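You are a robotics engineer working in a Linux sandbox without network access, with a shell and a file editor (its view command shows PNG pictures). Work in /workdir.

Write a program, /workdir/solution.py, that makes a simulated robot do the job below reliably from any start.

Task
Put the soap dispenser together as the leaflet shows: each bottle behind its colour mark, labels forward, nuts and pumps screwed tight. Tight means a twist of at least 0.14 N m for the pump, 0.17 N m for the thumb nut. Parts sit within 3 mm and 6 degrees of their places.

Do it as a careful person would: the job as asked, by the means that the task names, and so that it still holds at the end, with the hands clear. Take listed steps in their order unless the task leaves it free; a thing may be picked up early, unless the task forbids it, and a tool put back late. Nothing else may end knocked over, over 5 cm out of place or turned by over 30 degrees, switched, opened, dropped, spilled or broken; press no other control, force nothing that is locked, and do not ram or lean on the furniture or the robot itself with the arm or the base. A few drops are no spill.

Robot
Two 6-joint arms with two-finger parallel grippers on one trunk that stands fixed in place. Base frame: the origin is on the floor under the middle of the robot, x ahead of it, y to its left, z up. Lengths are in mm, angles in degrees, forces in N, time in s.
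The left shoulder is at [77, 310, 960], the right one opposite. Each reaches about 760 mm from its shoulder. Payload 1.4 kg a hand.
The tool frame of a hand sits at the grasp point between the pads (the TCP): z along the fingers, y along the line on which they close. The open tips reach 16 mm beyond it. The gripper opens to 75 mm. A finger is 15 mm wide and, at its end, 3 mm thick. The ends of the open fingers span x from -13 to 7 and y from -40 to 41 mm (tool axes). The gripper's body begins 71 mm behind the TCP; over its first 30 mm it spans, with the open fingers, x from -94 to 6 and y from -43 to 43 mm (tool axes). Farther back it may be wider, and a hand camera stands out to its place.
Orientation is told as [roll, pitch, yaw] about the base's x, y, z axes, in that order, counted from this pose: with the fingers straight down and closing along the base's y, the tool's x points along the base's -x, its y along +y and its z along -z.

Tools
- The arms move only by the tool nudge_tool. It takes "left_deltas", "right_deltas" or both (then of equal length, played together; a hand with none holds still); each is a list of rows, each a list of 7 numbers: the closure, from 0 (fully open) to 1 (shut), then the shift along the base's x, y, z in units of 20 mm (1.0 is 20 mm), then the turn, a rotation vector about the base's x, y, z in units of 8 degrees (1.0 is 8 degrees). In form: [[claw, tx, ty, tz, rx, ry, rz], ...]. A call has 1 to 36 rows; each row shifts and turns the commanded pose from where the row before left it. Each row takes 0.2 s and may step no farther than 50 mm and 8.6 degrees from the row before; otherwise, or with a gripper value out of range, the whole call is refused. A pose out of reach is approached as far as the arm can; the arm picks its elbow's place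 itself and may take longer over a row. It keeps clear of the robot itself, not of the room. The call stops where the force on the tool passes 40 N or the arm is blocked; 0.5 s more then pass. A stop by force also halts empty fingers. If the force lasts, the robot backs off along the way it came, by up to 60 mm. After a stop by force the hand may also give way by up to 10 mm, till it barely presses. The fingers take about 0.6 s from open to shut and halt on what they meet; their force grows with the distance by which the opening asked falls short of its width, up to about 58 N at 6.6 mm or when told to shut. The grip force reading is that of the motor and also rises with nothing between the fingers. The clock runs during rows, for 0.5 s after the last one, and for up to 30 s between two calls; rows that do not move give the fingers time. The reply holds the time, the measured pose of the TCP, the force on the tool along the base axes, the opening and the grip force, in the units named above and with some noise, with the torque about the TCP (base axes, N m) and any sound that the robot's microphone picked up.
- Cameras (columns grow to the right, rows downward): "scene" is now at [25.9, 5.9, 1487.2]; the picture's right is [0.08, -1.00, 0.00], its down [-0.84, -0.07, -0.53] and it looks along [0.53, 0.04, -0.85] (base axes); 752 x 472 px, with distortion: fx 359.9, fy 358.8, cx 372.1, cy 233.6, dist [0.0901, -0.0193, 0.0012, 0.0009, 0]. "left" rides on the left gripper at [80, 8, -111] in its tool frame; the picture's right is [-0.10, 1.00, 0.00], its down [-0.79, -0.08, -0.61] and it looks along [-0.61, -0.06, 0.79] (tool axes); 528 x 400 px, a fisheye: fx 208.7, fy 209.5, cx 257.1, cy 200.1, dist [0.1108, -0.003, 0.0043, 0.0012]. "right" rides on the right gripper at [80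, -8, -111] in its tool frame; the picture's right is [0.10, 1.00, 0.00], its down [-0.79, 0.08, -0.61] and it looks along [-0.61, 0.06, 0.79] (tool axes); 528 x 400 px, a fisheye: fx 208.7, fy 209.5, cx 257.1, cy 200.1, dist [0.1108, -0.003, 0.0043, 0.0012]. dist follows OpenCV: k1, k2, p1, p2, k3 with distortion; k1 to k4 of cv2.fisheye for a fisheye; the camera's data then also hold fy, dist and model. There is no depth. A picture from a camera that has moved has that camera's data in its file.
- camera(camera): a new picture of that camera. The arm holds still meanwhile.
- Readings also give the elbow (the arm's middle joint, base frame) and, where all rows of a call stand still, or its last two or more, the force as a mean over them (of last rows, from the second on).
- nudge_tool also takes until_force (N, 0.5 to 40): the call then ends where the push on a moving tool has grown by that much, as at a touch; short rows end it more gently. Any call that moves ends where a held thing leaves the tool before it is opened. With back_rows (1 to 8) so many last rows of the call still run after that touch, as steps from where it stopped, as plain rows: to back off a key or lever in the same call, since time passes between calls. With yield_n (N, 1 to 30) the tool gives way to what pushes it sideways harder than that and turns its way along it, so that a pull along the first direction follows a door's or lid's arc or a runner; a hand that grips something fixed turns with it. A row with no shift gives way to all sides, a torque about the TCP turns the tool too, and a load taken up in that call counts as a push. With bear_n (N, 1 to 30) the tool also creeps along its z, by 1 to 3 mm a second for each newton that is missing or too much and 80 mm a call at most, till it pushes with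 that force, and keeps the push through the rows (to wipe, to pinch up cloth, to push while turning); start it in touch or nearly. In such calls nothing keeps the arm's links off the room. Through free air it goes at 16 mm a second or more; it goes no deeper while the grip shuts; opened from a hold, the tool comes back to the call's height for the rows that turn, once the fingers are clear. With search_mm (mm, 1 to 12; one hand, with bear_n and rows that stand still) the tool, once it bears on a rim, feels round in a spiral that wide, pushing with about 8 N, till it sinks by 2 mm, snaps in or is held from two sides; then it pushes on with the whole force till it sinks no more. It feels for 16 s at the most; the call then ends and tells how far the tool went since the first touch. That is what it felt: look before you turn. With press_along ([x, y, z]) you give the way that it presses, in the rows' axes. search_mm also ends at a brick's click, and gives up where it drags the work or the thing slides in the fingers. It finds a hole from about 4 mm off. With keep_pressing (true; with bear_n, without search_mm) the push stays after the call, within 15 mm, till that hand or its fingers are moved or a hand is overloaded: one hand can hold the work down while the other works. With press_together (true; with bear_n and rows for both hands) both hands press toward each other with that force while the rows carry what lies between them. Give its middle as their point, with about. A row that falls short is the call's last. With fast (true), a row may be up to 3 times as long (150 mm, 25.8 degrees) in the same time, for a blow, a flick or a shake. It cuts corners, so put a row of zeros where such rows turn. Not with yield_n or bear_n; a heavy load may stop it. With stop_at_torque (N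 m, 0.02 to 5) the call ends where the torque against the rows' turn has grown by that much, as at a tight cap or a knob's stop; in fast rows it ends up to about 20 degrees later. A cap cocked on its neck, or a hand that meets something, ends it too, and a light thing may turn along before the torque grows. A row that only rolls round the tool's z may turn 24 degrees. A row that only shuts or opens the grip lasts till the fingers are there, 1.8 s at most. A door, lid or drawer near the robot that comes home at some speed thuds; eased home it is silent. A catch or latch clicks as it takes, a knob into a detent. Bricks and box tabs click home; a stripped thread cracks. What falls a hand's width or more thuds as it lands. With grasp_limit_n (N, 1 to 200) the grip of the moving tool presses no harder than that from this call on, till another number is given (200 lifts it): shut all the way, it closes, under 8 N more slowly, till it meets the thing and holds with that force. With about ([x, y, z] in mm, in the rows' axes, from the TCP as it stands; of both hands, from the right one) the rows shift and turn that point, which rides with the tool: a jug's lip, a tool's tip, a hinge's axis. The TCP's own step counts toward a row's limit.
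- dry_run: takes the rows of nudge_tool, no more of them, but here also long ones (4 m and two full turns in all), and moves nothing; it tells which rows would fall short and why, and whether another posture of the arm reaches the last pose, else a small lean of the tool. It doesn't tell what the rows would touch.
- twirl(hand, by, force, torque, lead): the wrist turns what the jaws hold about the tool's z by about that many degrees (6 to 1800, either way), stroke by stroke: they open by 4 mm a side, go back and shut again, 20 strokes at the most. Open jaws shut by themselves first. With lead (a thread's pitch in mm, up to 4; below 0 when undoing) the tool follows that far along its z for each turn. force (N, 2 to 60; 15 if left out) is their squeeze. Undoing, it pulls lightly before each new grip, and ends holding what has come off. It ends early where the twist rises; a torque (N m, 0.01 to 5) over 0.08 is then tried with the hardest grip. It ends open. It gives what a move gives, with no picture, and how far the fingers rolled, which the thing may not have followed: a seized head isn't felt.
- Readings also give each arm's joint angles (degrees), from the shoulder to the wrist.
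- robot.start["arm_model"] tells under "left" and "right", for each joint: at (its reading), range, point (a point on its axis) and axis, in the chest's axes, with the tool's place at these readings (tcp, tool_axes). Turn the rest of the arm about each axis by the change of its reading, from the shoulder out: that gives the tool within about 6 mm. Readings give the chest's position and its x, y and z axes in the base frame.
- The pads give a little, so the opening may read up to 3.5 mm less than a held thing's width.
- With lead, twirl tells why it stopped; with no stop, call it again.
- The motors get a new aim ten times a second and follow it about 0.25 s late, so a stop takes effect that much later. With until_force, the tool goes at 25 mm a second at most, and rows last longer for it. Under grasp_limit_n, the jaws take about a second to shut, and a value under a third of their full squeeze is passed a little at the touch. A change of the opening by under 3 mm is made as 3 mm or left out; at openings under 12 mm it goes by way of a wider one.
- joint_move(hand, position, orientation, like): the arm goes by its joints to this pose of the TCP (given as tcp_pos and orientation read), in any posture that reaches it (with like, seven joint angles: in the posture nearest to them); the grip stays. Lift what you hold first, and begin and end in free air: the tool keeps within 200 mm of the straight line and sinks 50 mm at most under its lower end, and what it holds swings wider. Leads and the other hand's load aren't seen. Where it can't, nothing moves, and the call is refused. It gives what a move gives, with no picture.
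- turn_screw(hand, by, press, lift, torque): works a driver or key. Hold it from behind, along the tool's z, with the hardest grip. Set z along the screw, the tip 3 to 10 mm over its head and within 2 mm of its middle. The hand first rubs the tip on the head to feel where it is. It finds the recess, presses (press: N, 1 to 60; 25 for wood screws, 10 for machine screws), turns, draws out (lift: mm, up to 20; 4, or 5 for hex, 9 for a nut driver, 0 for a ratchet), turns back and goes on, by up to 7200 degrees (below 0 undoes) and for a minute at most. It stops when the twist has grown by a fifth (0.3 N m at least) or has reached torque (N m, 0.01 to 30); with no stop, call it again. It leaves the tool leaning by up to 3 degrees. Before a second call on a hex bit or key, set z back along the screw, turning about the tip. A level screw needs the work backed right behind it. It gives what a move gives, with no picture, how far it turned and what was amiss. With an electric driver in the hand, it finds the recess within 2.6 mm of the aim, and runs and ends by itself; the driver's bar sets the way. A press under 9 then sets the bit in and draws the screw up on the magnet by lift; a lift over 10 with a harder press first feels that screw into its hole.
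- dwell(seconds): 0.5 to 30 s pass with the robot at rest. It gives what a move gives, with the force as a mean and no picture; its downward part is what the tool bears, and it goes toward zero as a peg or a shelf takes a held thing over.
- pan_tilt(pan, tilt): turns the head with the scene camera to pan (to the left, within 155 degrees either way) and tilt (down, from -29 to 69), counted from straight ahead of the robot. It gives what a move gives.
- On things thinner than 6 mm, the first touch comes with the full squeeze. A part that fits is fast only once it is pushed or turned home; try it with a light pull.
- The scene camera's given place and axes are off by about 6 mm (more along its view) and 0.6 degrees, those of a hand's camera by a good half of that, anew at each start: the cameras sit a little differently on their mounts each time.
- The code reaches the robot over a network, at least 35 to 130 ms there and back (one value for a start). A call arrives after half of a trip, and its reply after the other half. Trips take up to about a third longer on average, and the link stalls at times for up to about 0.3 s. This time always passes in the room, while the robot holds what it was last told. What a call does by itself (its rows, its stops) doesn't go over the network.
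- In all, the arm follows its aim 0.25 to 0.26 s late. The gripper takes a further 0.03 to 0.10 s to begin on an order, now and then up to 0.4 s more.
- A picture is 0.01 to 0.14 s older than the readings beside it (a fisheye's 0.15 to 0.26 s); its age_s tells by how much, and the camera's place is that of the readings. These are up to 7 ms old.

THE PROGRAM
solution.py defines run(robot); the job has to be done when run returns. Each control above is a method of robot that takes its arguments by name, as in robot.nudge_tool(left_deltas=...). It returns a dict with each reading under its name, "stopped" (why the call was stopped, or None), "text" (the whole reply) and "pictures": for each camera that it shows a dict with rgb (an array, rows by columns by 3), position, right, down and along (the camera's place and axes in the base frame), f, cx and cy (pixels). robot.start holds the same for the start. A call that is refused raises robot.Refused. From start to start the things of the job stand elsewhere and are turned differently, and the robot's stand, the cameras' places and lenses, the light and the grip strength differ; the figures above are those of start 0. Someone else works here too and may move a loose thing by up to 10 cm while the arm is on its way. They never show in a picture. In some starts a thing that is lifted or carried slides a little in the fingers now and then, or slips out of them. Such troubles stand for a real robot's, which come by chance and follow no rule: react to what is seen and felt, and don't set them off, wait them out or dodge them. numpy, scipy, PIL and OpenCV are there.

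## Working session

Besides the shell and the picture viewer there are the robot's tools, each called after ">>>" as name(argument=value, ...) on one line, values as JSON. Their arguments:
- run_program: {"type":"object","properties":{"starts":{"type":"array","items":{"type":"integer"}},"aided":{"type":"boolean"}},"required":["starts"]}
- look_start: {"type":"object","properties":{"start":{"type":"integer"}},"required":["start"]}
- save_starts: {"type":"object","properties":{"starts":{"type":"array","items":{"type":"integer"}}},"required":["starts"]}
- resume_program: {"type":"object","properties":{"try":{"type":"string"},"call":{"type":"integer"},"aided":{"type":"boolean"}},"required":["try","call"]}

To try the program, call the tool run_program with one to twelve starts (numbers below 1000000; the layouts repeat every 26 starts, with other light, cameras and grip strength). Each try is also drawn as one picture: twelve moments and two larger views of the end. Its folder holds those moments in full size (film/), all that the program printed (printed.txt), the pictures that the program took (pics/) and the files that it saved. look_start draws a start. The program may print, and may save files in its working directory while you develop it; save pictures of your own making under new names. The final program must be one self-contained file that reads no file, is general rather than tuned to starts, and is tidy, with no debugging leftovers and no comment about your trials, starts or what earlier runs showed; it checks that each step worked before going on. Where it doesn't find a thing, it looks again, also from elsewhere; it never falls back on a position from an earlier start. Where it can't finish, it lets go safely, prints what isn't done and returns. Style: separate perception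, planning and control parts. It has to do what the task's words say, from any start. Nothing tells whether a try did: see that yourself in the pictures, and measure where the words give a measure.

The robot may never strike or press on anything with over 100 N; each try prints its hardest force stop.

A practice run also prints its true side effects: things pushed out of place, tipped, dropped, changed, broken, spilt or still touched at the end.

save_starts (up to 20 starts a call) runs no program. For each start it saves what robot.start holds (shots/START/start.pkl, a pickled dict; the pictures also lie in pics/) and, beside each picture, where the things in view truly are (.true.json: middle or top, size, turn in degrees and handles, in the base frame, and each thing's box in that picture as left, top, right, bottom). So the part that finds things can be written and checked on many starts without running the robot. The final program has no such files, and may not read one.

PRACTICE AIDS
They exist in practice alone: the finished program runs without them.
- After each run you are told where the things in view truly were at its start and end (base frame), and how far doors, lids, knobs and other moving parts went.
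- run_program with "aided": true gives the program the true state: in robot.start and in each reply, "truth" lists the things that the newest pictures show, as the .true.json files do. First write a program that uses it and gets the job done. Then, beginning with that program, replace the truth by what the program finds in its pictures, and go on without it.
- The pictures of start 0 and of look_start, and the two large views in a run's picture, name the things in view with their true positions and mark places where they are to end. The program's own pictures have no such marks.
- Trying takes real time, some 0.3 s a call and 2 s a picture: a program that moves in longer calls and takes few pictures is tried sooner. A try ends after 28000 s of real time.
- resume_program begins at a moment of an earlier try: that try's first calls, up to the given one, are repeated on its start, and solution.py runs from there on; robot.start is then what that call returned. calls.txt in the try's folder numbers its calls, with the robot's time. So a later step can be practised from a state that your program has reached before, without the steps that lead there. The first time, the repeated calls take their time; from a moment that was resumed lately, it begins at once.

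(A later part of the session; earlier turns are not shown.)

>>> look_start(start=7)

```text
time_s: 0.0
left_tcp_pos: [240.9, 486.3, 976.2]
left_orientation: [0.1, 0.3, 0.6]
left_force: [0.1, -0.1, -0.7]
left_wrist_torque: [0.01, -0.01, -0.02]
left_gripper_width: 74.9
left_grasp_force: 0.0
left_joint angles: [-39.6, 4.5, 0.0, 100.9, 74.8, 90.3, -39.0]
left_elbow: [91.0, 326.1, 1222.9]
right_tcp_pos: [282.9, -436.0, 978.2]
right_orientation: [0.0, 0.7, -0.5]
right_force: [-0.2, 0.8, -0.4]
right_wrist_torque: [-0.05, 0.0, -0.01]
right_gripper_width: 74.9
right_grasp_force: 0.0
right_joint angles: [-26.9, 6.6, 0.0, 98.2, 75.9, 90.3, -26.4]
right_elbow: [104.9, -323.0, 1222.0]
chest position: [0.0, -0.0, 960.0]
chest axes: [[1.0, 0.0, 0.0], [0.0, 1.0, 0.0], [0.0, 0.0, 1.0]]
head pan, tilt: [11.3, 61.3]
pictures: runs/003_start7/pics/000_scene.png, runs/003_start7/pics/000_right.png, runs/003_start7/pics/000_left.png
```

View /workdir/runs/003_start7/pics/000_scene.png

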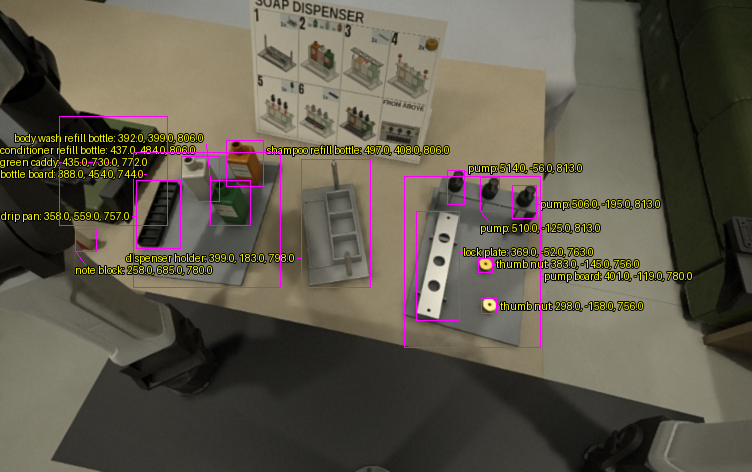

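```bash
cd /workdir; ls -R runs; cat > tmp/z.py <<'E'
import pickle,cv2,numpy as np,json
ims=[]
for s in (7,12,18,22,1,23):
    d=pickle.load(open(f'shots/{s}/start.pkl','rb'))
    im=d['pictures']['scene']['rgb'][:,:,::-1]
    t=[t for t in json.load(open(f'shots/{s}/pics/000_scene.true.json'))['things'] if t['name']=='dispenser holder'][0]
    b=t['box'];cx=(b[0]+b[2])//2;cy=(b[1]+b[3])//2
    ims.append(cv2.resize(im[cy-75:cy+75,cx-75:cx+75],None,fx=3.4,fy=3.4,interpolation=cv2.INTER_CUBIC))
cv2.imwrite('tmp/a.png',np.vstack([np.hstack(ims[:3]),np.hstack(ims[3:])]))
d=pickle.load(open(f'shots/7/start.pkl','rb'))
im=d['pictures']['scene']['rgb'][:,:,::-1]
cv2.imwrite('tmp/b.png',cv2.resize(im[0:170,240:460],None,fx=6,fy=6,interpolation=cv2.INTER_CUBIC))
E
python3 tmp/z.py
```

```text
runs:
003_start7

runs/003_start7:
pics

runs/003_start7/pics:
000_left.json
000_left.png
000_right.json
000_right.png
000_scene.json
000_scene.png
```

View /workdir/tmp/a.png

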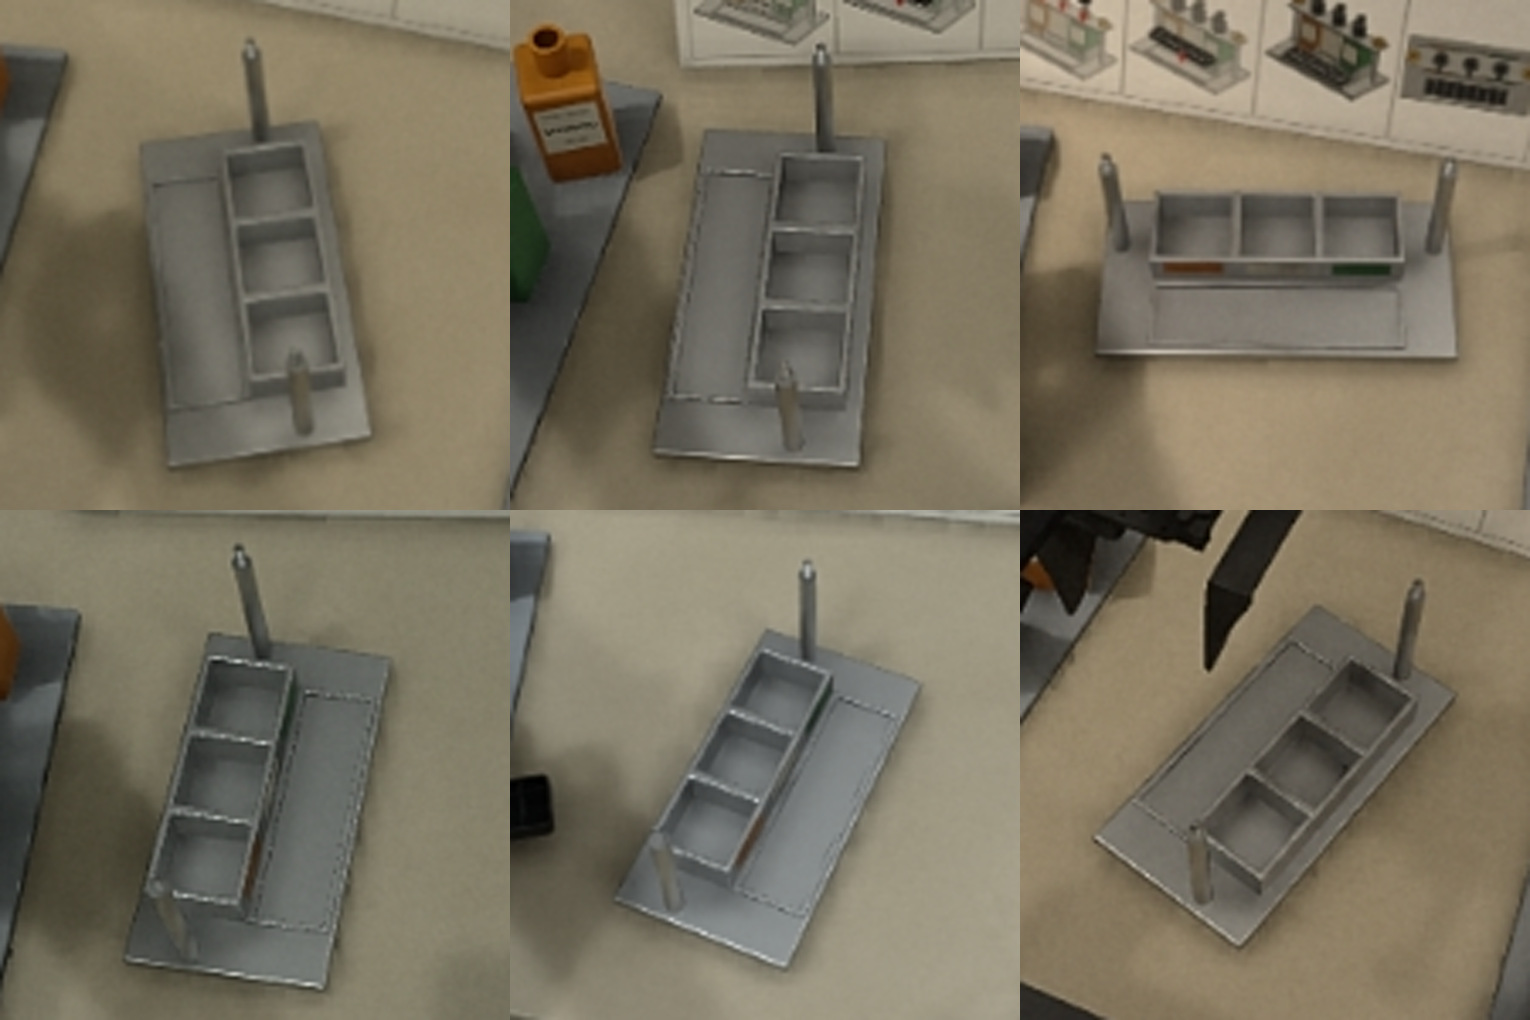

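```bash
cd /workdir; mkdir -p dev; cat > dev/base.py <<'E'
import numpy as np, cv2, pickle, time
from scipy.spatial.transform import Rotation as Rot
R0=np.diag([-1.,1.,-1.])
def ori2R(o): return Rot.from_euler('xyz',o,degrees=True).as_matrix()@R0
def R2ori(R): return Rot.from_matrix(R@R0).as_euler('xyz',degrees=True)
def Rz(a): return Rot.from_euler('z',a,degrees=True).as_matrix()
def Ry(a): return Rot.from_euler('y',a,degrees=True).as_matrix()
def Rx(a): return Rot.from_euler('x',a,degrees=True).as_matrix()
LOG=[]
class Arm:
    def __init__(s,robot,h):
        s.r=robot;s.h=h;s.last=robot.start
        s.p=np.array(robot.start[h+'_tcp_pos'],float);s.R=ori2R(robot.start[h+'_orientation']);s.claw=0
    def show(s,tag=''):
        l=s.last;h=s.h
        print(tag,h,'t',l['time_s'],'cmd',s.p.round(1),R2ori(s.R).round(1),'read',l[h+'_tcp_pos'],l[h+'_orientation'],'F',l[h+'_force'],'T',l[h+'_wrist_torque'],'w',l[h+'_gripper_width'],l[h+'_grasp_force'],'q',l[h+'_joint angles'],'stop',l['stopped'])
    def go(s,p=None,R=None,claw=None,step=30,rstep=7,hold=1,**kw):
        p=s.p if p is None else np.array(p,float);R=s.R if R is None else R
        if claw is not None: s.claw=claw
        d=p-s.p;rv=Rot.from_matrix(R@s.R.T).as_rotvec(degrees=True)
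        n=max(1,int(np.ceil(max(np.linalg.norm(d)/step,np.linalg.norm(rv)/rstep))))
        rows=[[s.claw,*(d/n/20),*(rv/n/8)]]*n+[[s.claw,0,0,0,0,0,0]]*hold
        for i in range(0,len(rows),36):
            s.last=s.r.nudge_tool(**{s.h+'_deltas':[[float(x) for x in r] for r in rows[i:i+36]]},**kw)
        s.p=p;s.R=R
        s.show()
        return s.last
    def pic(s,cam=None,tag=''):
        r=s.r.camera(camera=cam or s.h)
        LOG.append(dict(tag=tag,cam=cam or s.h,reply=r,cmd=(s.p.copy(),s.R.copy())))
        return r
def save(): pickle.dump(LOG,open('log.pkl','wb'))
E
cat > dev/e1.py <<'E'
def run(robot):
    print(robot.start['truth'])
    T={}
    for t in robot.start['truth']['things'] if isinstance(robot.start['truth'],dict) else robot.start['truth']: T.setdefault(t['name'],t)
    L=Arm(robot,'left');Rr=Arm(robot,'right')
    try:
        r=L.go([274,447,1020]); print(r.keys(),r['text'],r['pictures'].keys())
        r=L.pic('scene'); print(r.keys(),r['text'])
        H=np.array([467,77,0.])
        for yaw,off,z,pitch in ((26,0,960,0),(26,-10,900,0),(26,-60,840,0),(26,-130,800,-25),(-40,0,920,0),(-64,0,920,0),(-110,0,920,0),(70,0,920,0),(26,0,930,30)):
            L.go([L.p[0],L.p[1],max(z,L.p[2],930)])
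            p=H+Rz(yaw)@[off,0,0]
            L.go(p+[0,0,max(z,930)],Rz(yaw)@Ry(pitch)@R0)
            L.go(p+[0,0,z])
            L.pic(tag='holder')
        L.go([480,100,1000],R0)
        L.go([560,60,930],Ry(-35)@R0);L.pic(tag='leaflet')
        L.go([610,120,930],Ry(-35)@R0);L.pic(tag='leaflet')
        L.go([600,0,860+30],Ry(-35)@R0);L.pic(tag='leaflet')
        L.go([480,100,1000],R0)
        for p,yaw in (([470,330,960],0),([500,320,910],0),([470,330,920],60),([470,330,920],-60),([350,403,900],0),([350,403,830],0)):
            L.go([L.p[0],L.p[1],max(L.p[2],920)]);L.go([p[0],p[1],max(p[2],920)],Rz(yaw)@R0);L.go(p);L.pic(tag='bottles')
        L.go([350,403,980]);L.go([280,450,1000],R0)
        for p,yaw,pitch in (([420,-200,960],0,0),([414,-154,880],0,0),([414,-154,840],96,0),([373,-269,810],0,0),([490,-204,830],6,-20),([565,-204,900],6,0),([565,-204,900],90,0),([565,-204,900],-60,0)):
            Rr.go([Rr.p[0],Rr.p[1],max(Rr.p[2],920)]);Rr.go([p[0],p[1],max(p[2],920)],Rz(yaw)@Ry(pitch)@R0);Rr.go(p);Rr.pic(tag='pb')
        Rr.pic('scene')
    finally: save()
E
cat dev/base.py dev/e1.py > solution.py
```

```text
(no output)
```

>>> run_program(starts=[0], aided=true)

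```text
start 0: the program ran to its end; ended at 124 s after 105 calls; force stops 0; side effects: none; picture: runs/004_start0/film.png
truly, at the start (base frame, mm): dispenser holder middle [467.0, 77.0, 798.0], turned -64.0 degrees; shampoo refill bottle middle [546.0, 324.0, 806.0], turned -30.0 degrees; conditioner refill bottle middle [487.0, 420.0, 806.0], turned -119.0 degrees; body wash refill bottle middle [456.0, 303.0, 806.0], turned -143.0 degrees; lock plate middle [414.0, -154.0, 763.0], turned 6.0 degrees; drip pan middle [357.0, 403.0, 757.0], turned -83.0 degrees; pump middle [558.0, -134.0, 813.0], turned -84.0 degrees; pump middle [565.0, -204.0, 813.0], turned -84.0 degrees; pump middle [572.0, -274.0, 813.0], turned -84.0 degrees; thumb nut middle [373.0, -269.0, 756.0], turned -166.0 degrees; thumb nut middle [473.0, -277.0, 756.0], turned -61.0 degrees; note block middle [308.0, 585.0, 780.0], turned -86.0 degrees; bottle board middle [449.0, 390.0, 744.0], turned -83.0 degrees; steel cup middle [308.0, 680.0, 777.0], turned -90.0 degrees; green caddy middle [485.0, 630.0, 772.0], turned -90.0 degrees; pump board middle [456.0, -215.0, 780.0], turned -84.0 degrees
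truly, at the end (base frame, mm): dispenser holder middle [467.0, 77.0, 798.0], turned -64.0 degrees; shampoo refill bottle middle [546.0, 324.0, 806.0], turned -30.0 degrees; conditioner refill bottle middle [487.0, 420.0, 806.0], turned -119.0 degrees; body wash refill bottle middle [456.0, 303.0, 806.0], turned -143.0 degrees; lock plate middle [414.0, -154.0, 763.0], turned 6.0 degrees; drip pan middle [357.0, 403.0, 757.0], turned -83.0 degrees; pump middle [558.0, -134.0, 813.0], turned -84.0 degrees; pump middle [565.0, -204.0, 813.0], turned -84.0 degrees; pump middle [572.0, -274.0, 813.0], turned -84.0 degrees; thumb nut middle [373.0, -269.0, 756.0], turned -166.0 degrees; thumb nut middle [473.0, -277.0, 756.0], turned -61.0 degrees; pump board middle [456.0, -215.0, 780.0], turned -84.0 degrees; note block middle [308.0, 585.0, 780.0], turned -86.0 degrees; steel cup middle [308.0, 680.0, 777.0], turned -90.0 degrees; bottle board middle [449.0, 390.0, 744.0], turned -83.0 degrees; green caddy middle [485.0, 630.0, 772.0], turned -90.0 degrees
07.5, 43.8, 89.8, 4.2] stop None
 right t 105.0 cmd [ 373. -269.  920.] [0. 0. 0.] read [372.1, -269.0, 910.9] [0.1, 0.8, 0.8] F [-0.4, 0.0, -2.0] T [0.01, -0.04, 0.05] w 74.9 0.0 q [5.0, 21.1, 0.0, 95.5, 64.2, 89.8, 4.2] stop None
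 right t 106.7 cmd [ 490. -204.  920.] [ -0. -20.   6.] read [481.5, -206.2, 921.7] [0.5, -18.9, 6.1] F [-5.7, -1.7, -0.9] T [-0.02, 0.06, 0.06] w 74.9 0.1 q [12.5, 28.2, 0.0, 82.2, 50.7, 91.5, 6.0] stop None
 right t 108.1 cmd [ 490. -204.  830.] [ -0. -20.   6.] read [490.7, -204.1, 839.8] [0.6, -20.1, 6.1] F [1.4, 0.8, 1.5] T [0.0, 0.11, 0.05] w 74.9 0.1 q [12.5, 34.0, 0.0, 92.7, 33.3, 91.6, 6.1] stop None
 right t 109.5 cmd [ 490. -204.  920.] [ -0. -20.   6.] read [491.3, -204.3, 910.6] [0.5, -19.6, 6.1] F [-0.4, -1.1, -1.3] T [0.04, -0.08, 0.06] w 74.9 0.0 q [12.5, 30.3, 0.0, 81.7, 48.5, 91.6, 6.1] stop None
 right t 110.5 cmd [ 565. -204.  920.] [0. 0. 6.] read [555.4, -199.7, 923.9] [0.2, -14.1, 5.5] F [-3.5, -0.6, -1.8] T [0.0, -0.02, -0.04] w 74.9 0.0 q [11.4, 60.2, 0.0, 25.9, 79.8, 91.3, 5.7] stop None
 right t 111.5 cmd [ 565. -204.  900.] [0. 0. 6.] read [529.7, -205.0, 886.8] [-0.6, -5.9, 5.6] F [8.6, 2.3, 1.4] T [0.01, 0.06, -0.03] w 74.9 0.1 q [11.3, 60.2, 0.0, 34.7, 79.4, 91.1, 5.7] stop None
 right t 112.7 cmd [ 565. -204.  920.] [0. 0. 6.] read [536.8, -203.4, 929.3] [-0.1, -10.1, 5.5] F [-4.9, -1.4, 0.1] T [-0.04, -0.04, -0.04] w 74.9 0.1 q [11.3, 60.5, 0.0, 23.8, 85.6, 91.1, 5.7] stop None
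 right t 115.9 cmd [ 565. -204.  920.] [ 0.  0. 90.] read [536.9, -208.3, 908.6] [0.8, -7.4, 88.5] F [4.8, 1.6, 0.0] T [0.0, -0.07, -0.02] w 74.9 0.0 q [13.3, 58.9, 0.0, 31.8, 88.2, 82.7, -75.1] stop None
 right t 116.8 cmd [ 565. -204.  900.] [ 0.  0. 90.] read [530.9, -209.7, 887.6] [2.4, -7.0, 88.8] F [8.2, 2.3, 1.2] T [-0.04, 0.05, -0.03] w 74.9 0.1 q [13.4, 57.1, 0.0, 40.1, 83.4, 82.6, -75.7] stop None
 right t 117.9 cmd [ 565. -204.  920.] [ 0.  0. 90.] read [535.6, -208.7, 914.4] [0.2, -7.5, 89.1] F [-2.5, -1.0, -1.0] T [-0.04, -0.01, -0.04] w 74.9 0.1 q [13.4, 57.1, 0.0, 33.9, 87.3, 82.6, -75.7] stop None
 right t 123.1 cmd [ 565. -204.  920.] [  0.   0. -60.] read [536.6, -199.9, 908.1] [-0.5, -7.4, -58.5] F [7.5, 1.8, 0.9] T [0.01, -0.03, 0.01] w 74.9 0.0 q [9.5, 60.0, 0.0, 29.8, 87.9, 97.1, 67.9] stop None
 right t 124.0 cmd [ 565. -204.  900.] [  0.   0. -60.] read [528.1, -201.2, 886.6] [-2.2, -6.7, -59.0] F [8.1, 1.8, 0.9] T [-0.01, 0.06, -0.03] w 74.9 0.1 q [9.5, 57.1, 0.0, 40.4, 82.1, 97.1, 68.6] stop None
```

```bash
cd /workdir; ls runs/004_start0 runs/004_start0/pics | head -40; cut -c1-900 runs/004_start0/printed.txt | head -12; grep -E "^ (left|right)" runs/004_start0/printed.txt | cut -c1-250 | sed 's/ w 74.9 0.[01]//; s/ stop None//' | head -64; head -5 runs/004_start0/calls.txt | cut -c1-300
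```

```text
runs/004_start0:
calls.txt
film
film.png
log.pkl
pics
printed.txt
solution.py

runs/004_start0/pics:
000_left.json
000_left.png
000_right.json
000_right.png
000_scene.json
000_scene.png
002_scene.json
002_scene.png
007_left.json
007_left.png
011_left.json
011_left.png
016_left.json
016_left.png
021_left.json
021_left.png
026_left.json
026_left.png
030_left.json
030_left.png
035_left.json
035_left.png
040_left.json
040_left.png
044_left.json
044_left.png
048_left.json
048_left.png
050_left.json
050_left.png
[{'name': 'dispenser holder', 'centre': [467.0, 77.0, 798.0], 'size': [240.0, 124.0, 117.0], 'yaw': -64.0, 'tilt': 0, 'foot_top_z': [740.0, 857.0]}, {'name': 'shampoo refill bottle', 'centre': [546.0, 324.0, 806.0], 'size': [48.0, 48.0, 114.0], 'yaw': -30.0, 'tilt': 0, 'foot_top_z': [749.0, 863.0]}, {'name': 'conditioner refill bottle', 'centre': [487.0, 420.0, 806.0], 'size': [48.0, 48.0, 114.0], 'yaw': -119.0, 'tilt': 0, 'foot_top_z': [749.0, 863.0]}, {'name': 'body wash refill bottle', 'centre': [456.0, 303.0, 806.0], 'size': [48.0, 48.0, 114.0], 'yaw': -143.0, 'tilt': 0, 'foot_top_z': [749.0, 863.0]}, {'name': 'lock plate', 'centre': [414.0, -154.0, 763.0], 'size': [238.0, 42.0, 4.0], 'yaw': 6.0, 'tilt': 0, 'foot_top_z': [761.0, 765.0]}, {'name': 'drip pan', 'centre': [357.0, 403.0, 757.0], 'size': [160.0, 40.0, 17.0], 'yaw': -83.0, 'tilt': 0, 'foot_top_z': [749.0, 766.0]}, {'name': 
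 left t 1.2 cmd [ 274.  447. 1020.] [-0.1  0.7  0.5] read [273.4, 446.2, 1017.7] [0.0, 0.5, 0.5] F [-1.9, -2.3, -1.5] T [0.0, -0.03, -0.01] w 74.9 0.1 q [-29.5, 6.2, 0.0, 89.6, 84.7, 90.3, -29.0] stop None
dict_keys(['stopped', 'text', 'time_s', 'left_tcp_pos', 'left_orientation', 'left_force', 'left_wrist_torque', 'left_gripper_width', 'left_grasp_force', 'left_joint angles', 'left_elbow', 'right_tcp_pos', 'right_orientation', 'right_force', 'right_wrist_torque', 'right_gripper_width', 'right_grasp_force', 'right_joint angles', 'right_elbow', "left joints allow a turn about the tool's z of", 'chest position', 'chest axes', 'head pan, tilt', 'truth', 'pictures']) time_s: 1.2
left_tcp_pos: [273.4, 446.2, 1017.7]
left_orientation: [0.0, 0.5, 0.5]
left_force: [-1.9, -2.3, -1.5]
left_wrist_torque: [0.0, -0.03, -0.01]
left_gripper_width: 74.9
left_grasp_force: 0.1
left_joint angles: [-29.5, 6.2, 0.0, 89.6, 84.7, 90.3, -29.0]
left_elbow: [101.9, 324.0, 1222.0]
right_tcp_pos: [249.8, -477.4, 976.7]
 left t 1.2 cmd [ 274.  447. 1020.] [-0.1  0.7  0.5] read [273.4, 446.2, 1017.7] [0.0, 0.5, 0.5] F [-1.9, -2.3, -1.5] T [0.0, -0.03, -0.01] q [-29.5, 6.2, 0.0, 89.6, 84.7, 90.3, -29.0]
 left t 2.2 cmd [ 274.  447. 1020.] [-0.1  0.7  0.5] read [272.3, 445.8, 1017.9] [-0.1, 0.8, 0.5] F [-2.4, -1.3, -2.0] T [0.02, -0.05, 0.02] q [-29.5, 6.2, 0.0, 89.6, 85.0, 90.3, -29.0]
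 left t 5.4 cmd [467.  77. 960.] [ 0.  0. 26.] read [436.8, 135.8, 971.1] [-0.9, -0.6, 20.8] F [-4.7, 2.0, -3.0] T [-0.03, -0.02, -0.04] q [19.4, 40.7, 0.0, 51.2, 87.0, 89.7, 40.3]
 left t 6.3 cmd [467.  77. 960.] [ 0.  0. 26.] read [435.3, 135.6, 972.1] [-0.7, -0.2, 21.6] F [-5.3, 2.6, -1.5] T [-0.07, -0.03, -0.02] q [19.5, 40.8, 0.0, 51.0, 87.7, 89.7, 41.1]
 left t 7.4 cmd [467.  77. 960.] [ 0.  0. 26.] read [435.3, 135.6, 972.2] [-0.7, -0.2, 21.6] F [-5.8, 2.6, -2.8] T [0.01, -0.02, -0.05] q [19.5, 40.8, 0.0, 50.9, 87.7, 89.7, 41.1]
 left t 8.6 cmd [458.   72.6 930. ] [ 0.  0. 26.] read [426.1, 132.7, 929.8] [1.0, 1.6, 21.8] F [4.6, -1.9, 1.0] T [0.01, 0.02, -0.03] q [20.2, 40.0, 0.0, 62.4, 79.5, 89.6, 42.0]
 left t 9.5 cmd [458.   72.6 900. ] [ 0.  0. 26.] read [426.0, 132.8, 903.7] [0.6, 1.2, 21.8] F [4.6, -1.4, 0.7] T [0.0, 0.06, -0.03] w 74.9 0.2 q [20.2, 39.6, 0.0, 68.9, 72.9, 89.6, 42.0]
 left t 10.6 cmd [458.   72.6 930. ] [ 0.  0. 26.] read [427.7, 132.1, 927.7] [0.4, 1.0, 21.8] F [0.2, 1.3, -1.5] T [0.0, -0.04, -0.06] q [20.2, 39.5, 0.0, 63.5, 78.0, 89.6, 42.0]
 left t 11.7 cmd [413.1  50.7 930. ] [ 0.  0. 26.] read [382.3, 108.9, 933.6] [0.7, 1.2, 21.4] F [4.5, -2.0, 0.9] T [0.0, 0.03, -0.04] q [25.6, 31.3, 0.0, 75.4, 74.7, 89.6, 46.9]
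 left t 13.1 cmd [413.1  50.7 840. ] [ 0.  0. 26.] read [383.1, 108.0, 857.2] [-0.9, -0.3, 21.7] F [0.5, 0.1, 1.9] T [0.0, 0.05, -0.02] q [25.6, 32.7, 0.0, 90.6, 55.8, 89.6, 47.3]
 left t 14.5 cmd [413.1  50.7 930. ] [ 0.  0. 26.] read [381.8, 109.0, 928.6] [0.2, 0.8, 21.7] F [-0.6, 1.0, -1.7] T [-0.03, -0.07, -0.04] q [25.6, 30.5, 0.0, 77.7, 72.5, 89.6, 47.3]
 left t 16.1 cmd [350.2  20.  930. ] [  0. -25.  26.] read [316.8, 76.1, 934.6] [2.4, -23.3, 20.2] F [2.7, -2.0, 0.9] T [0.0, 0.07, -0.06] q [45.5, 12.4, 0.0, 100.5, 59.4, 112.2, 64.7]
 left t 17.9 cmd [350.2  20.  800. ] [  0. -25.  26.] read [318.4, 75.3, 813.6] [1.0, -24.6, 21.4] F [0.7, -0.8, 0.7] T [-0.01, 0.03, -0.02] q [45.7, 21.7, 0.0, 118.4, 30.9, 113.0, 65.5]
 left t 19.7 cmd [350.2  20.  930. ] [  0. -25.  26.] read [317.8, 77.4, 927.7] [2.5, -24.0, 20.8] F [-0.1, 1.1, -1.3] T [-0.04, 0.05, -0.03] q [45.5, 12.6, 0.0, 101.9, 57.8, 113.0, 65.3]
 left t 22.7 cmd [467.  77. 930.] [  0.   0. -40.] read [434.7, 133.7, 941.3] [0.6, -0.9, -43.2] F [-7.0, 3.1, -2.1] T [0.01, -0.07, 0.03] q [25.9, 42.0, 0.0, 55.9, 81.1, 90.3, -17.3]
 left t 23.7 cmd [467.  77. 920.] [  0.   0. -40.] read [436.1, 133.2, 938.3] [0.6, -1.1, -43.7] F [0.4, 0.0, 1.6] T [0.04, 0.02, 0.02] q [25.9, 42.0, 0.0, 56.4, 80.4, 90.2, -17.8]
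 left t 24.7 cmd [467.  77. 930.] [  0.   0. -40.] read [434.1, 134.4, 941.7] [0.4, -0.7, -43.7] F [-6.1, 2.6, -1.4] T [0.01, -0.02, 0.02] q [25.9, 42.1, 0.0, 55.7, 81.5, 90.2, -17.9]
 left t 26.3 cmd [467.  77. 930.] [  0.   0. -64.] read [436.7, 137.9, 932.0] [-0.7, 1.0, -66.6] F [4.8, -2.5, 1.9] T [0.04, -0.03, 0.0] q [27.2, 42.0, 0.0, 58.3, 81.0, 90.1, -39.4]
 left t 27.2 cmd [467.  77. 920.] [  0.   0. -64.] read [436.6, 138.4, 919.9] [-0.9, 1.3, -67.1] F [5.0, -2.2, 0.4] T [0.01, 0.04, 0.04] q [27.2, 42.0, 0.0, 61.0, 78.5, 90.1, -39.9]
 left t 28.3 cmd [467.  77. 930.] [  0.   0. -64.] read [435.0, 139.1, 924.7] [-1.1, 1.5, -67.2] F [-0.8, 0.5, -1.8] T [-0.01, -0.01, 0.04] q [27.3, 42.0, 0.0, 60.1, 79.8, 90.1, -39.9]
 left t 30.6 cmd [467.  77. 930.] [   0.    0. -110.] read [437.5, 138.3, 931.1] [-1.5, 0.3, -112.7] F [5.2, -2.0, 0.7] T [0.04, 0.02, 0.02] q [29.3, 34.1, 0.0, 71.4, 76.1, 90.1, -83.3]
 left t 31.5 cmd [467.  77. 920.] [   0.    0. -110.] read [436.2, 138.1, 921.1] [-1.8, 0.3, -113.2] F [5.1, -2.1, 1.0] T [0.07, 0.02, 0.05] w 74.9 0.2 q [29.5, 34.0, 0.0, 73.9, 73.9, 90.1, -83.8]
 left t 32.5 cmd [467.  77. 930.] [   0.    0. -110.] read [433.5, 139.4, 922.9] [-2.4, 0.4, -113.3] F [-0.6, 0.7, -2.0] T [-0.01, -0.03, 0.03] q [29.5, 33.9, 0.0, 73.6, 74.9, 90.1, -83.8]
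 left t 38.5 cmd [467.  77. 930.] [ 0.  0. 70.] read [434.8, 132.7, 930.8] [1.3, 0.0, 64.3] F [5.6, -2.0, 0.8] T [0.0, 0.03, -0.02] q [18.0, 33.9, 0.0, 71.6, 75.7, 90.1, 82.4]
 left t 39.5 cmd [467.  77. 920.] [ 0.  0. 70.] read [434.5, 132.7, 921.5] [1.2, 0.0, 65.0] F [5.4, -2.2, 1.3] T [0.0, 0.02, -0.07] q [18.0, 33.8, 0.0, 74.0, 73.4, 90.1, 83.0]
 left t 40.5 cmd [467.  77. 930.] [ 0.  0. 70.] read [432.4, 133.4, 924.4] [1.8, 0.1, 65.0] F [-1.1, -0.3, -2.3] T [-0.01, -0.05, -0.02] q [18.0, 33.7, 0.0, 73.4, 74.6, 90.1, 83.0]
 left t 42.1 cmd [467.  77. 930.] [ 0. 30. 26.] read [432.8, 133.9, 939.4] [1.3, 12.7, 46.2] F [-6.4, 1.1, -2.6] T [0.07, -0.04, 0.04] q [14.5, 43.8, 0.0, 56.6, 87.1, 79.6, 59.8]
 left t 43.1 cmd [467.  77. 930.] [ 0. 30. 26.] read [432.5, 133.9, 940.0] [0.9, 13.2, 45.5] F [-6.4, 0.1, -2.0] T [0.04, -0.06, 0.03] q [14.3, 43.8, 0.0, 56.6, 87.1, 79.1, 59.0]
 left t 45.1 cmd [ 480.  100. 1000.] [0. 0. 0.] read [448.1, 158.7, 1002.2] [-8.7, -12.7, 20.8] F [4.4, -1.1, 2.8] T [-0.04, 0.05, 0.01] q [16.7, 25.8, 0.0, 67.5, 71.4, 90.7, 36.4]
 left t 47.0 cmd [560.  60. 930.] [  0. -35.   0.] read [527.9, 118.3, 937.7] [-24.9, -45.4, 28.3] F [1.9, -1.3, 0.4] T [-0.04, 0.09, 0.0] q [23.0, 19.1, 0.0, 104.6, 7.3, 104.0, 34.4]
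 left t 48.4 cmd [610. 120. 930.] [  0. -35.   0.] read [572.6, 179.2, 939.5] [-25.2, -46.4, 29.2] F [-4.6, 0.6, -0.3] T [0.01, -0.04, 0.04] q [13.4, 23.3, 0.0, 99.1, 6.6, 97.5, 28.1]
 left t 50.2 cmd [600.   0. 890.] [  0. -35.   0.] read [559.2, 60.4, 896.5] [-23.9, -45.6, 26.5] F [-4.4, 2.8, 0.3] T [0.03, 0.06, -0.04] q [28.2, 33.4, 0.0, 92.9, 5.8, 107.4, 36.7]
 left t 52.5 cmd [ 480.  100. 1000.] [0. 0. 0.] read [449.0, 156.6, 992.1] [-7.7, -13.7, 20.0] F [-1.7, 0.4, -2.5] T [0.0, -0.05, 0.04] q [17.5, 25.6, 0.0, 70.0, 68.8, 92.1, 36.3]
 left t 53.5 cmd [ 480.  100. 1000.] [0. 0. 0.] read [447.0, 157.0, 993.1] [-7.5, -13.4, 19.8] F [-0.5, -0.2, -2.4] T [-0.02, -0.03, 0.04] w 74.9 0.2 q [17.5, 25.6, 0.0, 69.8, 69.5, 92.0, 36.1]
 left t 55.8 cmd [470. 330. 960.] [0. 0. 0.] read [432.8, 388.3, 970.4] [-8.2, -14.3, 20.4] F [-3.1, -1.5, -0.4] T [0.06, 0.11, 0.03] q [-16.9, 20.4, 0.0, 82.3, 62.6, 82.7, 3.4]
 left t 56.8 cmd [470. 330. 960.] [0. 0. 0.] read [432.8, 388.1, 970.5] [-8.3, -14.4, 20.1] F [-2.4, -0.6, -0.3] T [0.01, 0.06, 0.03] q [-16.9, 20.4, 0.0, 82.3, 62.6, 82.6, 3.1]
 left t 57.8 cmd [470. 330. 960.] [0. 0. 0.] read [432.9, 388.1, 970.4] [-8.3, -14.4, 20.1] F [-2.1, -1.6, -1.0] T [0.01, 0.06, 0.06] w 74.9 0.2 q [-16.9, 20.4, 0.0, 82.2, 62.6, 82.5, 3.1]
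 left t 59.0 cmd [500. 320. 920.] [0. 0. 0.] read [460.0, 379.5, 927.2] [-8.5, -13.4, 19.3] F [-4.2, -0.6, -1.4] T [0.01, 0.03, -0.04] q [-14.7, 27.2, 0.0, 82.4, 56.4, 82.6, 4.5]
 left t 60.0 cmd [500. 320. 910.] [0. 0. 0.] read [468.8, 381.8, 927.3] [-8.7, -15.5, 19.5] F [0.5, -0.1, 1.6] T [0.0, 0.07, -0.06] q [-14.7, 27.2, 0.0, 82.5, 54.1, 82.6, 4.6]
 left t 61.0 cmd [500. 320. 920.] [0. 0. 0.] read [466.6, 381.2, 927.3] [-8.7, -15.1, 19.5] F [-3.6, -0.3, -0.9] T [-0.01, -0.02, -0.02] q [-14.7, 27.2, 0.0, 82.4, 54.6, 82.6, 4.6]
 left t 63.6 cmd [470. 330. 920.] [ 0.  0. 60.] read [443.1, 387.8, 921.2] [-8.7, -13.6, 78.5] F [3.9, 1.8, 0.2] T [-0.03, -0.03, -0.08] q [-15.1, 19.1, 0.0, 95.2, 51.7, 98.1, 61.4]
 left t 64.5 cmd [470. 330. 920.] [ 0.  0. 60.] read [443.0, 388.0, 921.2] [-8.7, -13.7, 79.0] F [4.1, 1.6, 0.8] T [0.0, -0.05, -0.04] q [-15.1, 19.1, 0.0, 95.3, 51.8, 98.2, 61.9]
 left t 65.6 cmd [470. 330. 920.] [ 0.  0. 60.] read [442.9, 388.0, 921.2] [-8.6, -13.7, 79.0] F [3.2, 0.5, 0.8] T [-0.02, -0.03, -0.04] q [-15.1, 19.0, 0.0, 95.3, 51.8, 98.2, 61.9]
 left t 70.0 cmd [470. 330. 920.] [  0.   0. -60.] read [435.2, 391.9, 929.2] [-8.0, -14.0, -39.0] F [-5.6, -1.4, -0.6] T [0.1, -0.01, 0.05] q [-15.4, 30.2, 0.0, 76.9, 71.4, 74.0, -55.1]
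 left t 70.9 cmd [470. 330. 920.] [  0.   0. -60.] read [435.1, 391.9, 929.0] [-8.0, -14.0, -39.4] F [-4.9, -1.8, -1.8] T [0.06, -0.03, 0.05] q [-15.4, 30.3, 0.0, 76.8, 71.5, 74.0, -55.6]
 left t 72.0 cmd [470. 330. 920.] [  0.   0. -60.] read [435.2, 391.9, 929.1] [-8.0, -14.0, -39.4] F [-5.9, -2.2, -1.6] T [0.02, 0.01, -0.01] q [-15.4, 30.3, 0.0, 76.7, 71.5, 74.0, -55.6]
 left t 74.5 cmd [350. 403. 920.] [0. 0. 0.] read [320.6, 459.0, 923.5] [-9.5, -13.5, 18.4] F [3.6, 2.3, 0.0] T [-0.03, 0.01, -0.03] q [-36.0, 8.2, 0.0, 108.2, 53.6, 76.9, -17.6]
 left t 75.5 cmd [350. 403. 900.] [0. 0. 0.] read [320.6, 459.4, 908.8] [-9.2, -14.3, 18.6] F [1.8, 0.7, 1.4] T [-0.07, 0.06, -0.06] q [-36.1, 8.3, 0.0, 111.5, 49.3, 76.9, -17.4]
 left t 76.5 cmd [350. 403. 920.] [0. 0. 0.] read [318.2, 457.3, 916.4] [-9.6, -13.3, 18.8] F [0.2, -0.6, -2.0] T [-0.03, -0.03, -0.03] q [-36.1, 8.1, 0.0, 109.9, 52.1, 77.0, -17.3]
 left t 77.5 cmd [350. 403. 920.] [0. 0. 0.] read [317.3, 456.8, 916.3] [-9.6, -13.0, 18.8] F [0.7, -0.4, -2.1] T [0.0, -0.09, -0.06] q [-36.1, 8.1, 0.0, 109.9, 52.3, 77.0, -17.3]
 left t 78.9 cmd [350. 403. 830.] [0. 0. 0.] read [320.7, 460.2, 843.0] [-9.1, -14.7, 18.8] F [0.4, 0.3, 1.4] T [-0.04, 0.01, -0.06] q [-36.2, 13.9, 0.0, 121.2, 33.6, 77.0, -17.2]
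 left t 80.7 cmd [350. 403. 980.] [0. 0. 0.] read [320.8, 459.6, 977.7] [-9.3, -13.6, 19.2] F [0.3, -1.2, -2.0] T [-0.02, -0.05, 0.01] q [-36.1, 6.7, 0.0, 97.4, 65.4, 77.2, -16.8]
 left t 82.1 cmd [ 280.  450. 1000.] [0. 0. 0.] read [247.8, 508.0, 997.3] [-9.0, -12.4, 20.6] F [0.2, -0.7, -2.7] T [0.03, 0.0, 0.0] q [-51.7, 4.5, 0.0, 95.3, 74.3, 76.0, -31.3]
 right t 83.0 cmd [ 249.7 -477.4  976.7] [-0.3  0.7 -0.6] read [249.7, -477.4, 976.7] [-0.3, 0.7, -0.6] F [1.1, -0.5, 0.4] T [-0.02, -0.03, 0.01] q [-36.9, 5.0, 0.0, 100.3, 75.1, 90.7, -36.4]
 right t 86.0 cmd [ 420. -200.  960.] [0. 0. 0.] read [419.8, -200.2, 962.2] [0.6, -0.7, 0.8] F [-6.3, -2.3, -2.0] T [0.01, -0.05, 0.08] q [13.8, 32.2, 0.0, 67.0, 79.9, 89.6, 13.0]
 right t 87.0 cmd [ 420. -200.  960.] [0. 0. 0.] read [418.3, -200.1, 962.5] [0.5, -0.5, 0.6] F [-5.3, -1.8, -1.7] T [0.07, -0.03, 0.04] q [13.8, 32.3, 0.0, 67.0, 80.2, 89.6, 13.2]
 right t 88.0 cmd [ 420. -200.  960.] [0. 0. 0.] read [418.3, -200.1, 962.5] [0.5, -0.5, 0.6] F [-5.7, -1.3, -2.2] T [0.07, -0.02, 0.07] q [13.8, 32.3, 0.0, 67.0, 80.2, 89.6, 13.2]
 right t 89.4 cmd [ 414. -154.  920.] [0. 0. 0.] read [413.8, -155.2, 930.3] [0.7, -0.6, 0.6] F [0.0, -0.9, 2.4] T [0.02, 0.07, 0.04] q [19.8, 34.1, 0.0, 71.4, 73.7, 89.6, 19.2]
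 right t 90.6 cmd [ 414. -154.  880.] [0. 0. 0.] read [415.0, -154.7, 890.3] [0.6, -0.4, 0.4] F [0.9, 0.3, 1.1] T [0.04, 0.06, 0.08] q [19.9, 35.6, 0.0, 78.1, 65.7, 89.6, 19.4]
 right t 91.8 cmd [ 414. -154.  920.] [0. 0. 0.] read [412.4, -155.5, 912.9] [0.2, 0.8, 0.4] F [-1.8, -1.3, -1.8] T [0.01, -0.02, 0.06] q [19.9, 35.6, 0.0, 73.2, 71.9, 89.6, 19.5]
 right t 95.4 cmd [ 414. -154.  920.] [ 0.  0. 96.] read [413.7, -154.8, 914.6] [1.4, 0.0, 94.5] F [4.6, 2.6, 0.9] T [0.03, 0.06, -0.08] w 74.9 0.2 q [28.1, 30.4, 0.0, 80.9, 70.0, 89.4, -66.4]
 right t 96.8 cmd [ 414. -154.  840.] [ 0.  0. 96.] read [413.5, -154.1, 848.3] [-0.3, -0.7, 95.1] F [0.2, 0.4, 0.9] T [0.0, 0.07, -0.01] q [28.2, 32.4, 0.0, 93.2, 53.9, 89.4, -66.8]
 right t 98.2 cmd [ 414. -154.  920.] [ 0.  0. 96.] read [412.2, -155.7, 909.9] [0.8, -0.2, 95.1] F [-1.0, -1.0, -2.2] T [0.09, -0.03, -0.03] q [28.1, 29.4, 0.0, 83.4, 67.9, 89.4, -67.0]
 right t 101.8 cmd [ 373. -269.  920.] [0. 0. 0.] read [373.0, -269.4, 916.7] [0.1, 1.1, 1.2] F [4.6, 0.6, 0.2] T [-0.02, 0.03, 0.03] q [5.0, 21.3, 0.0, 93.9, 66.0, 89.8, 3.7]
1 1.2 s nudge_tool
2 1.2 s camera
3 2.2 s nudge_tool
4 5.4 s nudge_tool
5 6.3 s nudge_tool
```

```bash
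cd /workdir; cat > tmp/sheet.py <<'E'
import sys,cv2,numpy as np,glob,os
# usage: sheet.py run cols scale id...
run=sys.argv[1];cols=int(sys.argv[2]);sc=float(sys.argv[3]);ims=[]
for a in sys.argv[4:]:
    crop=None
    if ':' in a: a,c=a.split(':');crop=[int(x) for x in c.split(',')]
    f=sorted(glob.glob(f'{run}/pics/{int(a):03d}_*.png'))[0]
    im=cv2.imread(f)
    if crop: im=im[crop[1]:crop[3],crop[0]:crop[2]]
    im=cv2.resize(im,None,fx=sc,fy=sc,interpolation=cv2.INTER_CUBIC)
    cv2.putText(im,os.path.basename(f)[:-4],(5,20),0,0.6,(0,255,255),2);ims.append(im)
h=max(i.shape[0] for i in ims);w=max(i.shape[1] for i in ims)
ims=[cv2.copyMakeBorder(i,0,h-i.shape[0],0,w-i.shape[1],0) for i in ims]
while len(ims)%cols: ims.append(np.zeros_like(ims[0]))
cv2.imwrite('tmp/a.png',np.vstack([np.hstack(ims[i:i+cols]) for i in range(0,len(ims),cols)]))
E
ls runs/004_start0/pics | grep png | tr '\n' ' '; python3 tmp/sheet.py runs/004_start0 3 1 7 11 16 21 26 30 35 40 44; grep -A22 "dict_keys" runs/004_start0/printed.txt | sed -n 14,24p | cut -c1-300
```

```text
000_left.png 000_right.png 000_scene.png 002_scene.png 007_left.png 011_left.png 016_left.png 021_left.png 026_left.png 030_left.png 035_left.png 040_left.png 044_left.png 048_left.png 050_left.png 053_left.png 059_left.png 063_left.png 068_left.png 073_left.png 078_left.png 082_left.png 090_right.png 094_right.png 099_right.png 104_right.png 109_right.png 114_right.png 119_right.png 124_right.png 125_scene.png right_gripper_width: 74.9
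right_grasp_force: 0.0
right_joint angles: [-36.9, 5.0, 0.0, 100.2, 75.1, 90.7, -36.3]
right_elbow: [94.0, -326.1, 1223.1]
left joints allow a turn about the tool's z of: [90.0, -160.0]
chest position: [-0.1, -0.0, 960.0]
chest axes: [[1.0, 0.0, 0.0], [0.0, 1.0, 0.0], [0.0, 0.0, 1.0]]
head pan, tilt: [4.7, 57.8] dict_keys([])
dict_keys(['stopped', 'text', 'taken', 'truth', 'pictures']) taken
 left t 2.2 cmd [ 274.  447. 1020.] [-0.1  0.7  0.5] read [272.3, 445.8, 1017.9] [-0.1, 0.8, 0.5] F [-2.4, -1.3, -2.0] T [0.02, -0.05, 0.02] w 74.9 0.1 q [-29.5, 6.2, 0.0, 89.6, 85.0, 90.3, -29.0] stop None
 left t 5.4 cmd [467.  77. 960.] [ 0.  0. 26.] read [436.8, 135.8, 971.1] [-0.9, -0.6, 20.8] F [-4.7, 2.0, -3.0] T [-0.03, -0.02, -0.04] w 74.9 0.0 q [19.4, 40.7, 0.0, 51.2, 87.0, 89.7, 40.3] stop None
```

View /workdir/tmp/a.png

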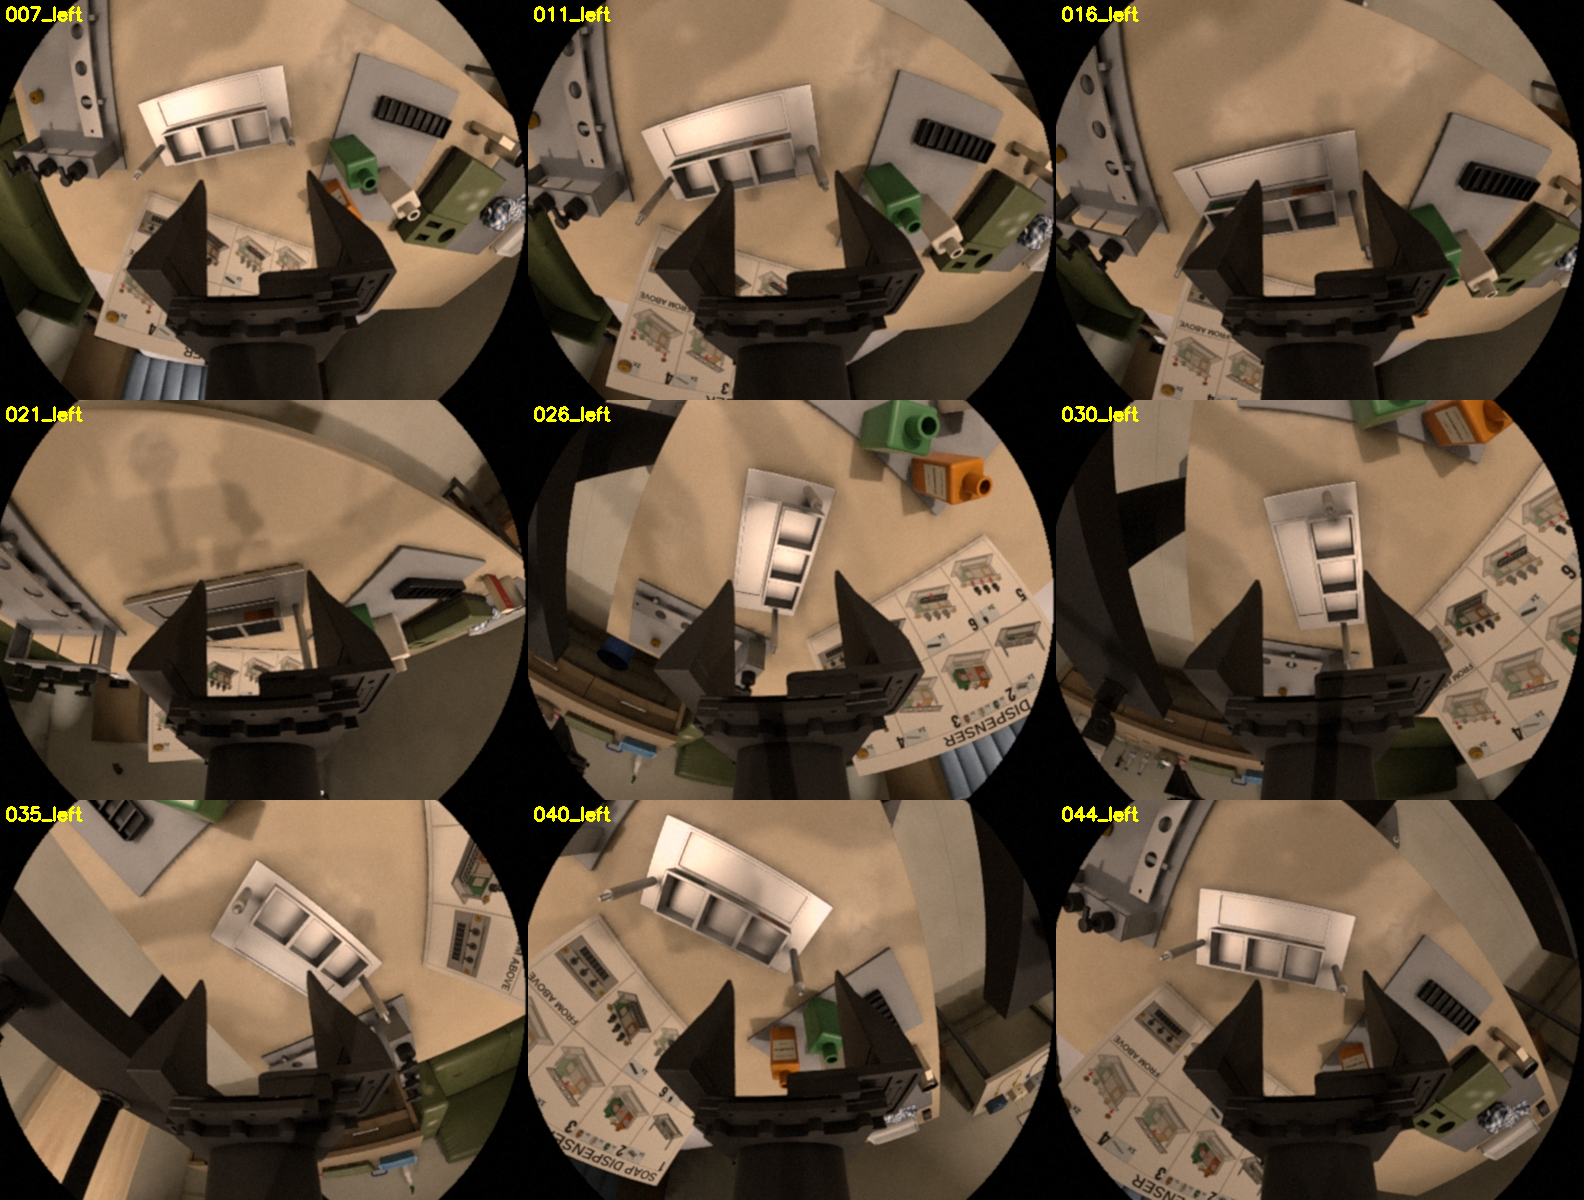

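```bash
cd /workdir; python3 tmp/sheet.py runs/004_start0 3 1 48 50 53 59 63 68 90 94 99 104 109 119
```

```text
(no output)
```

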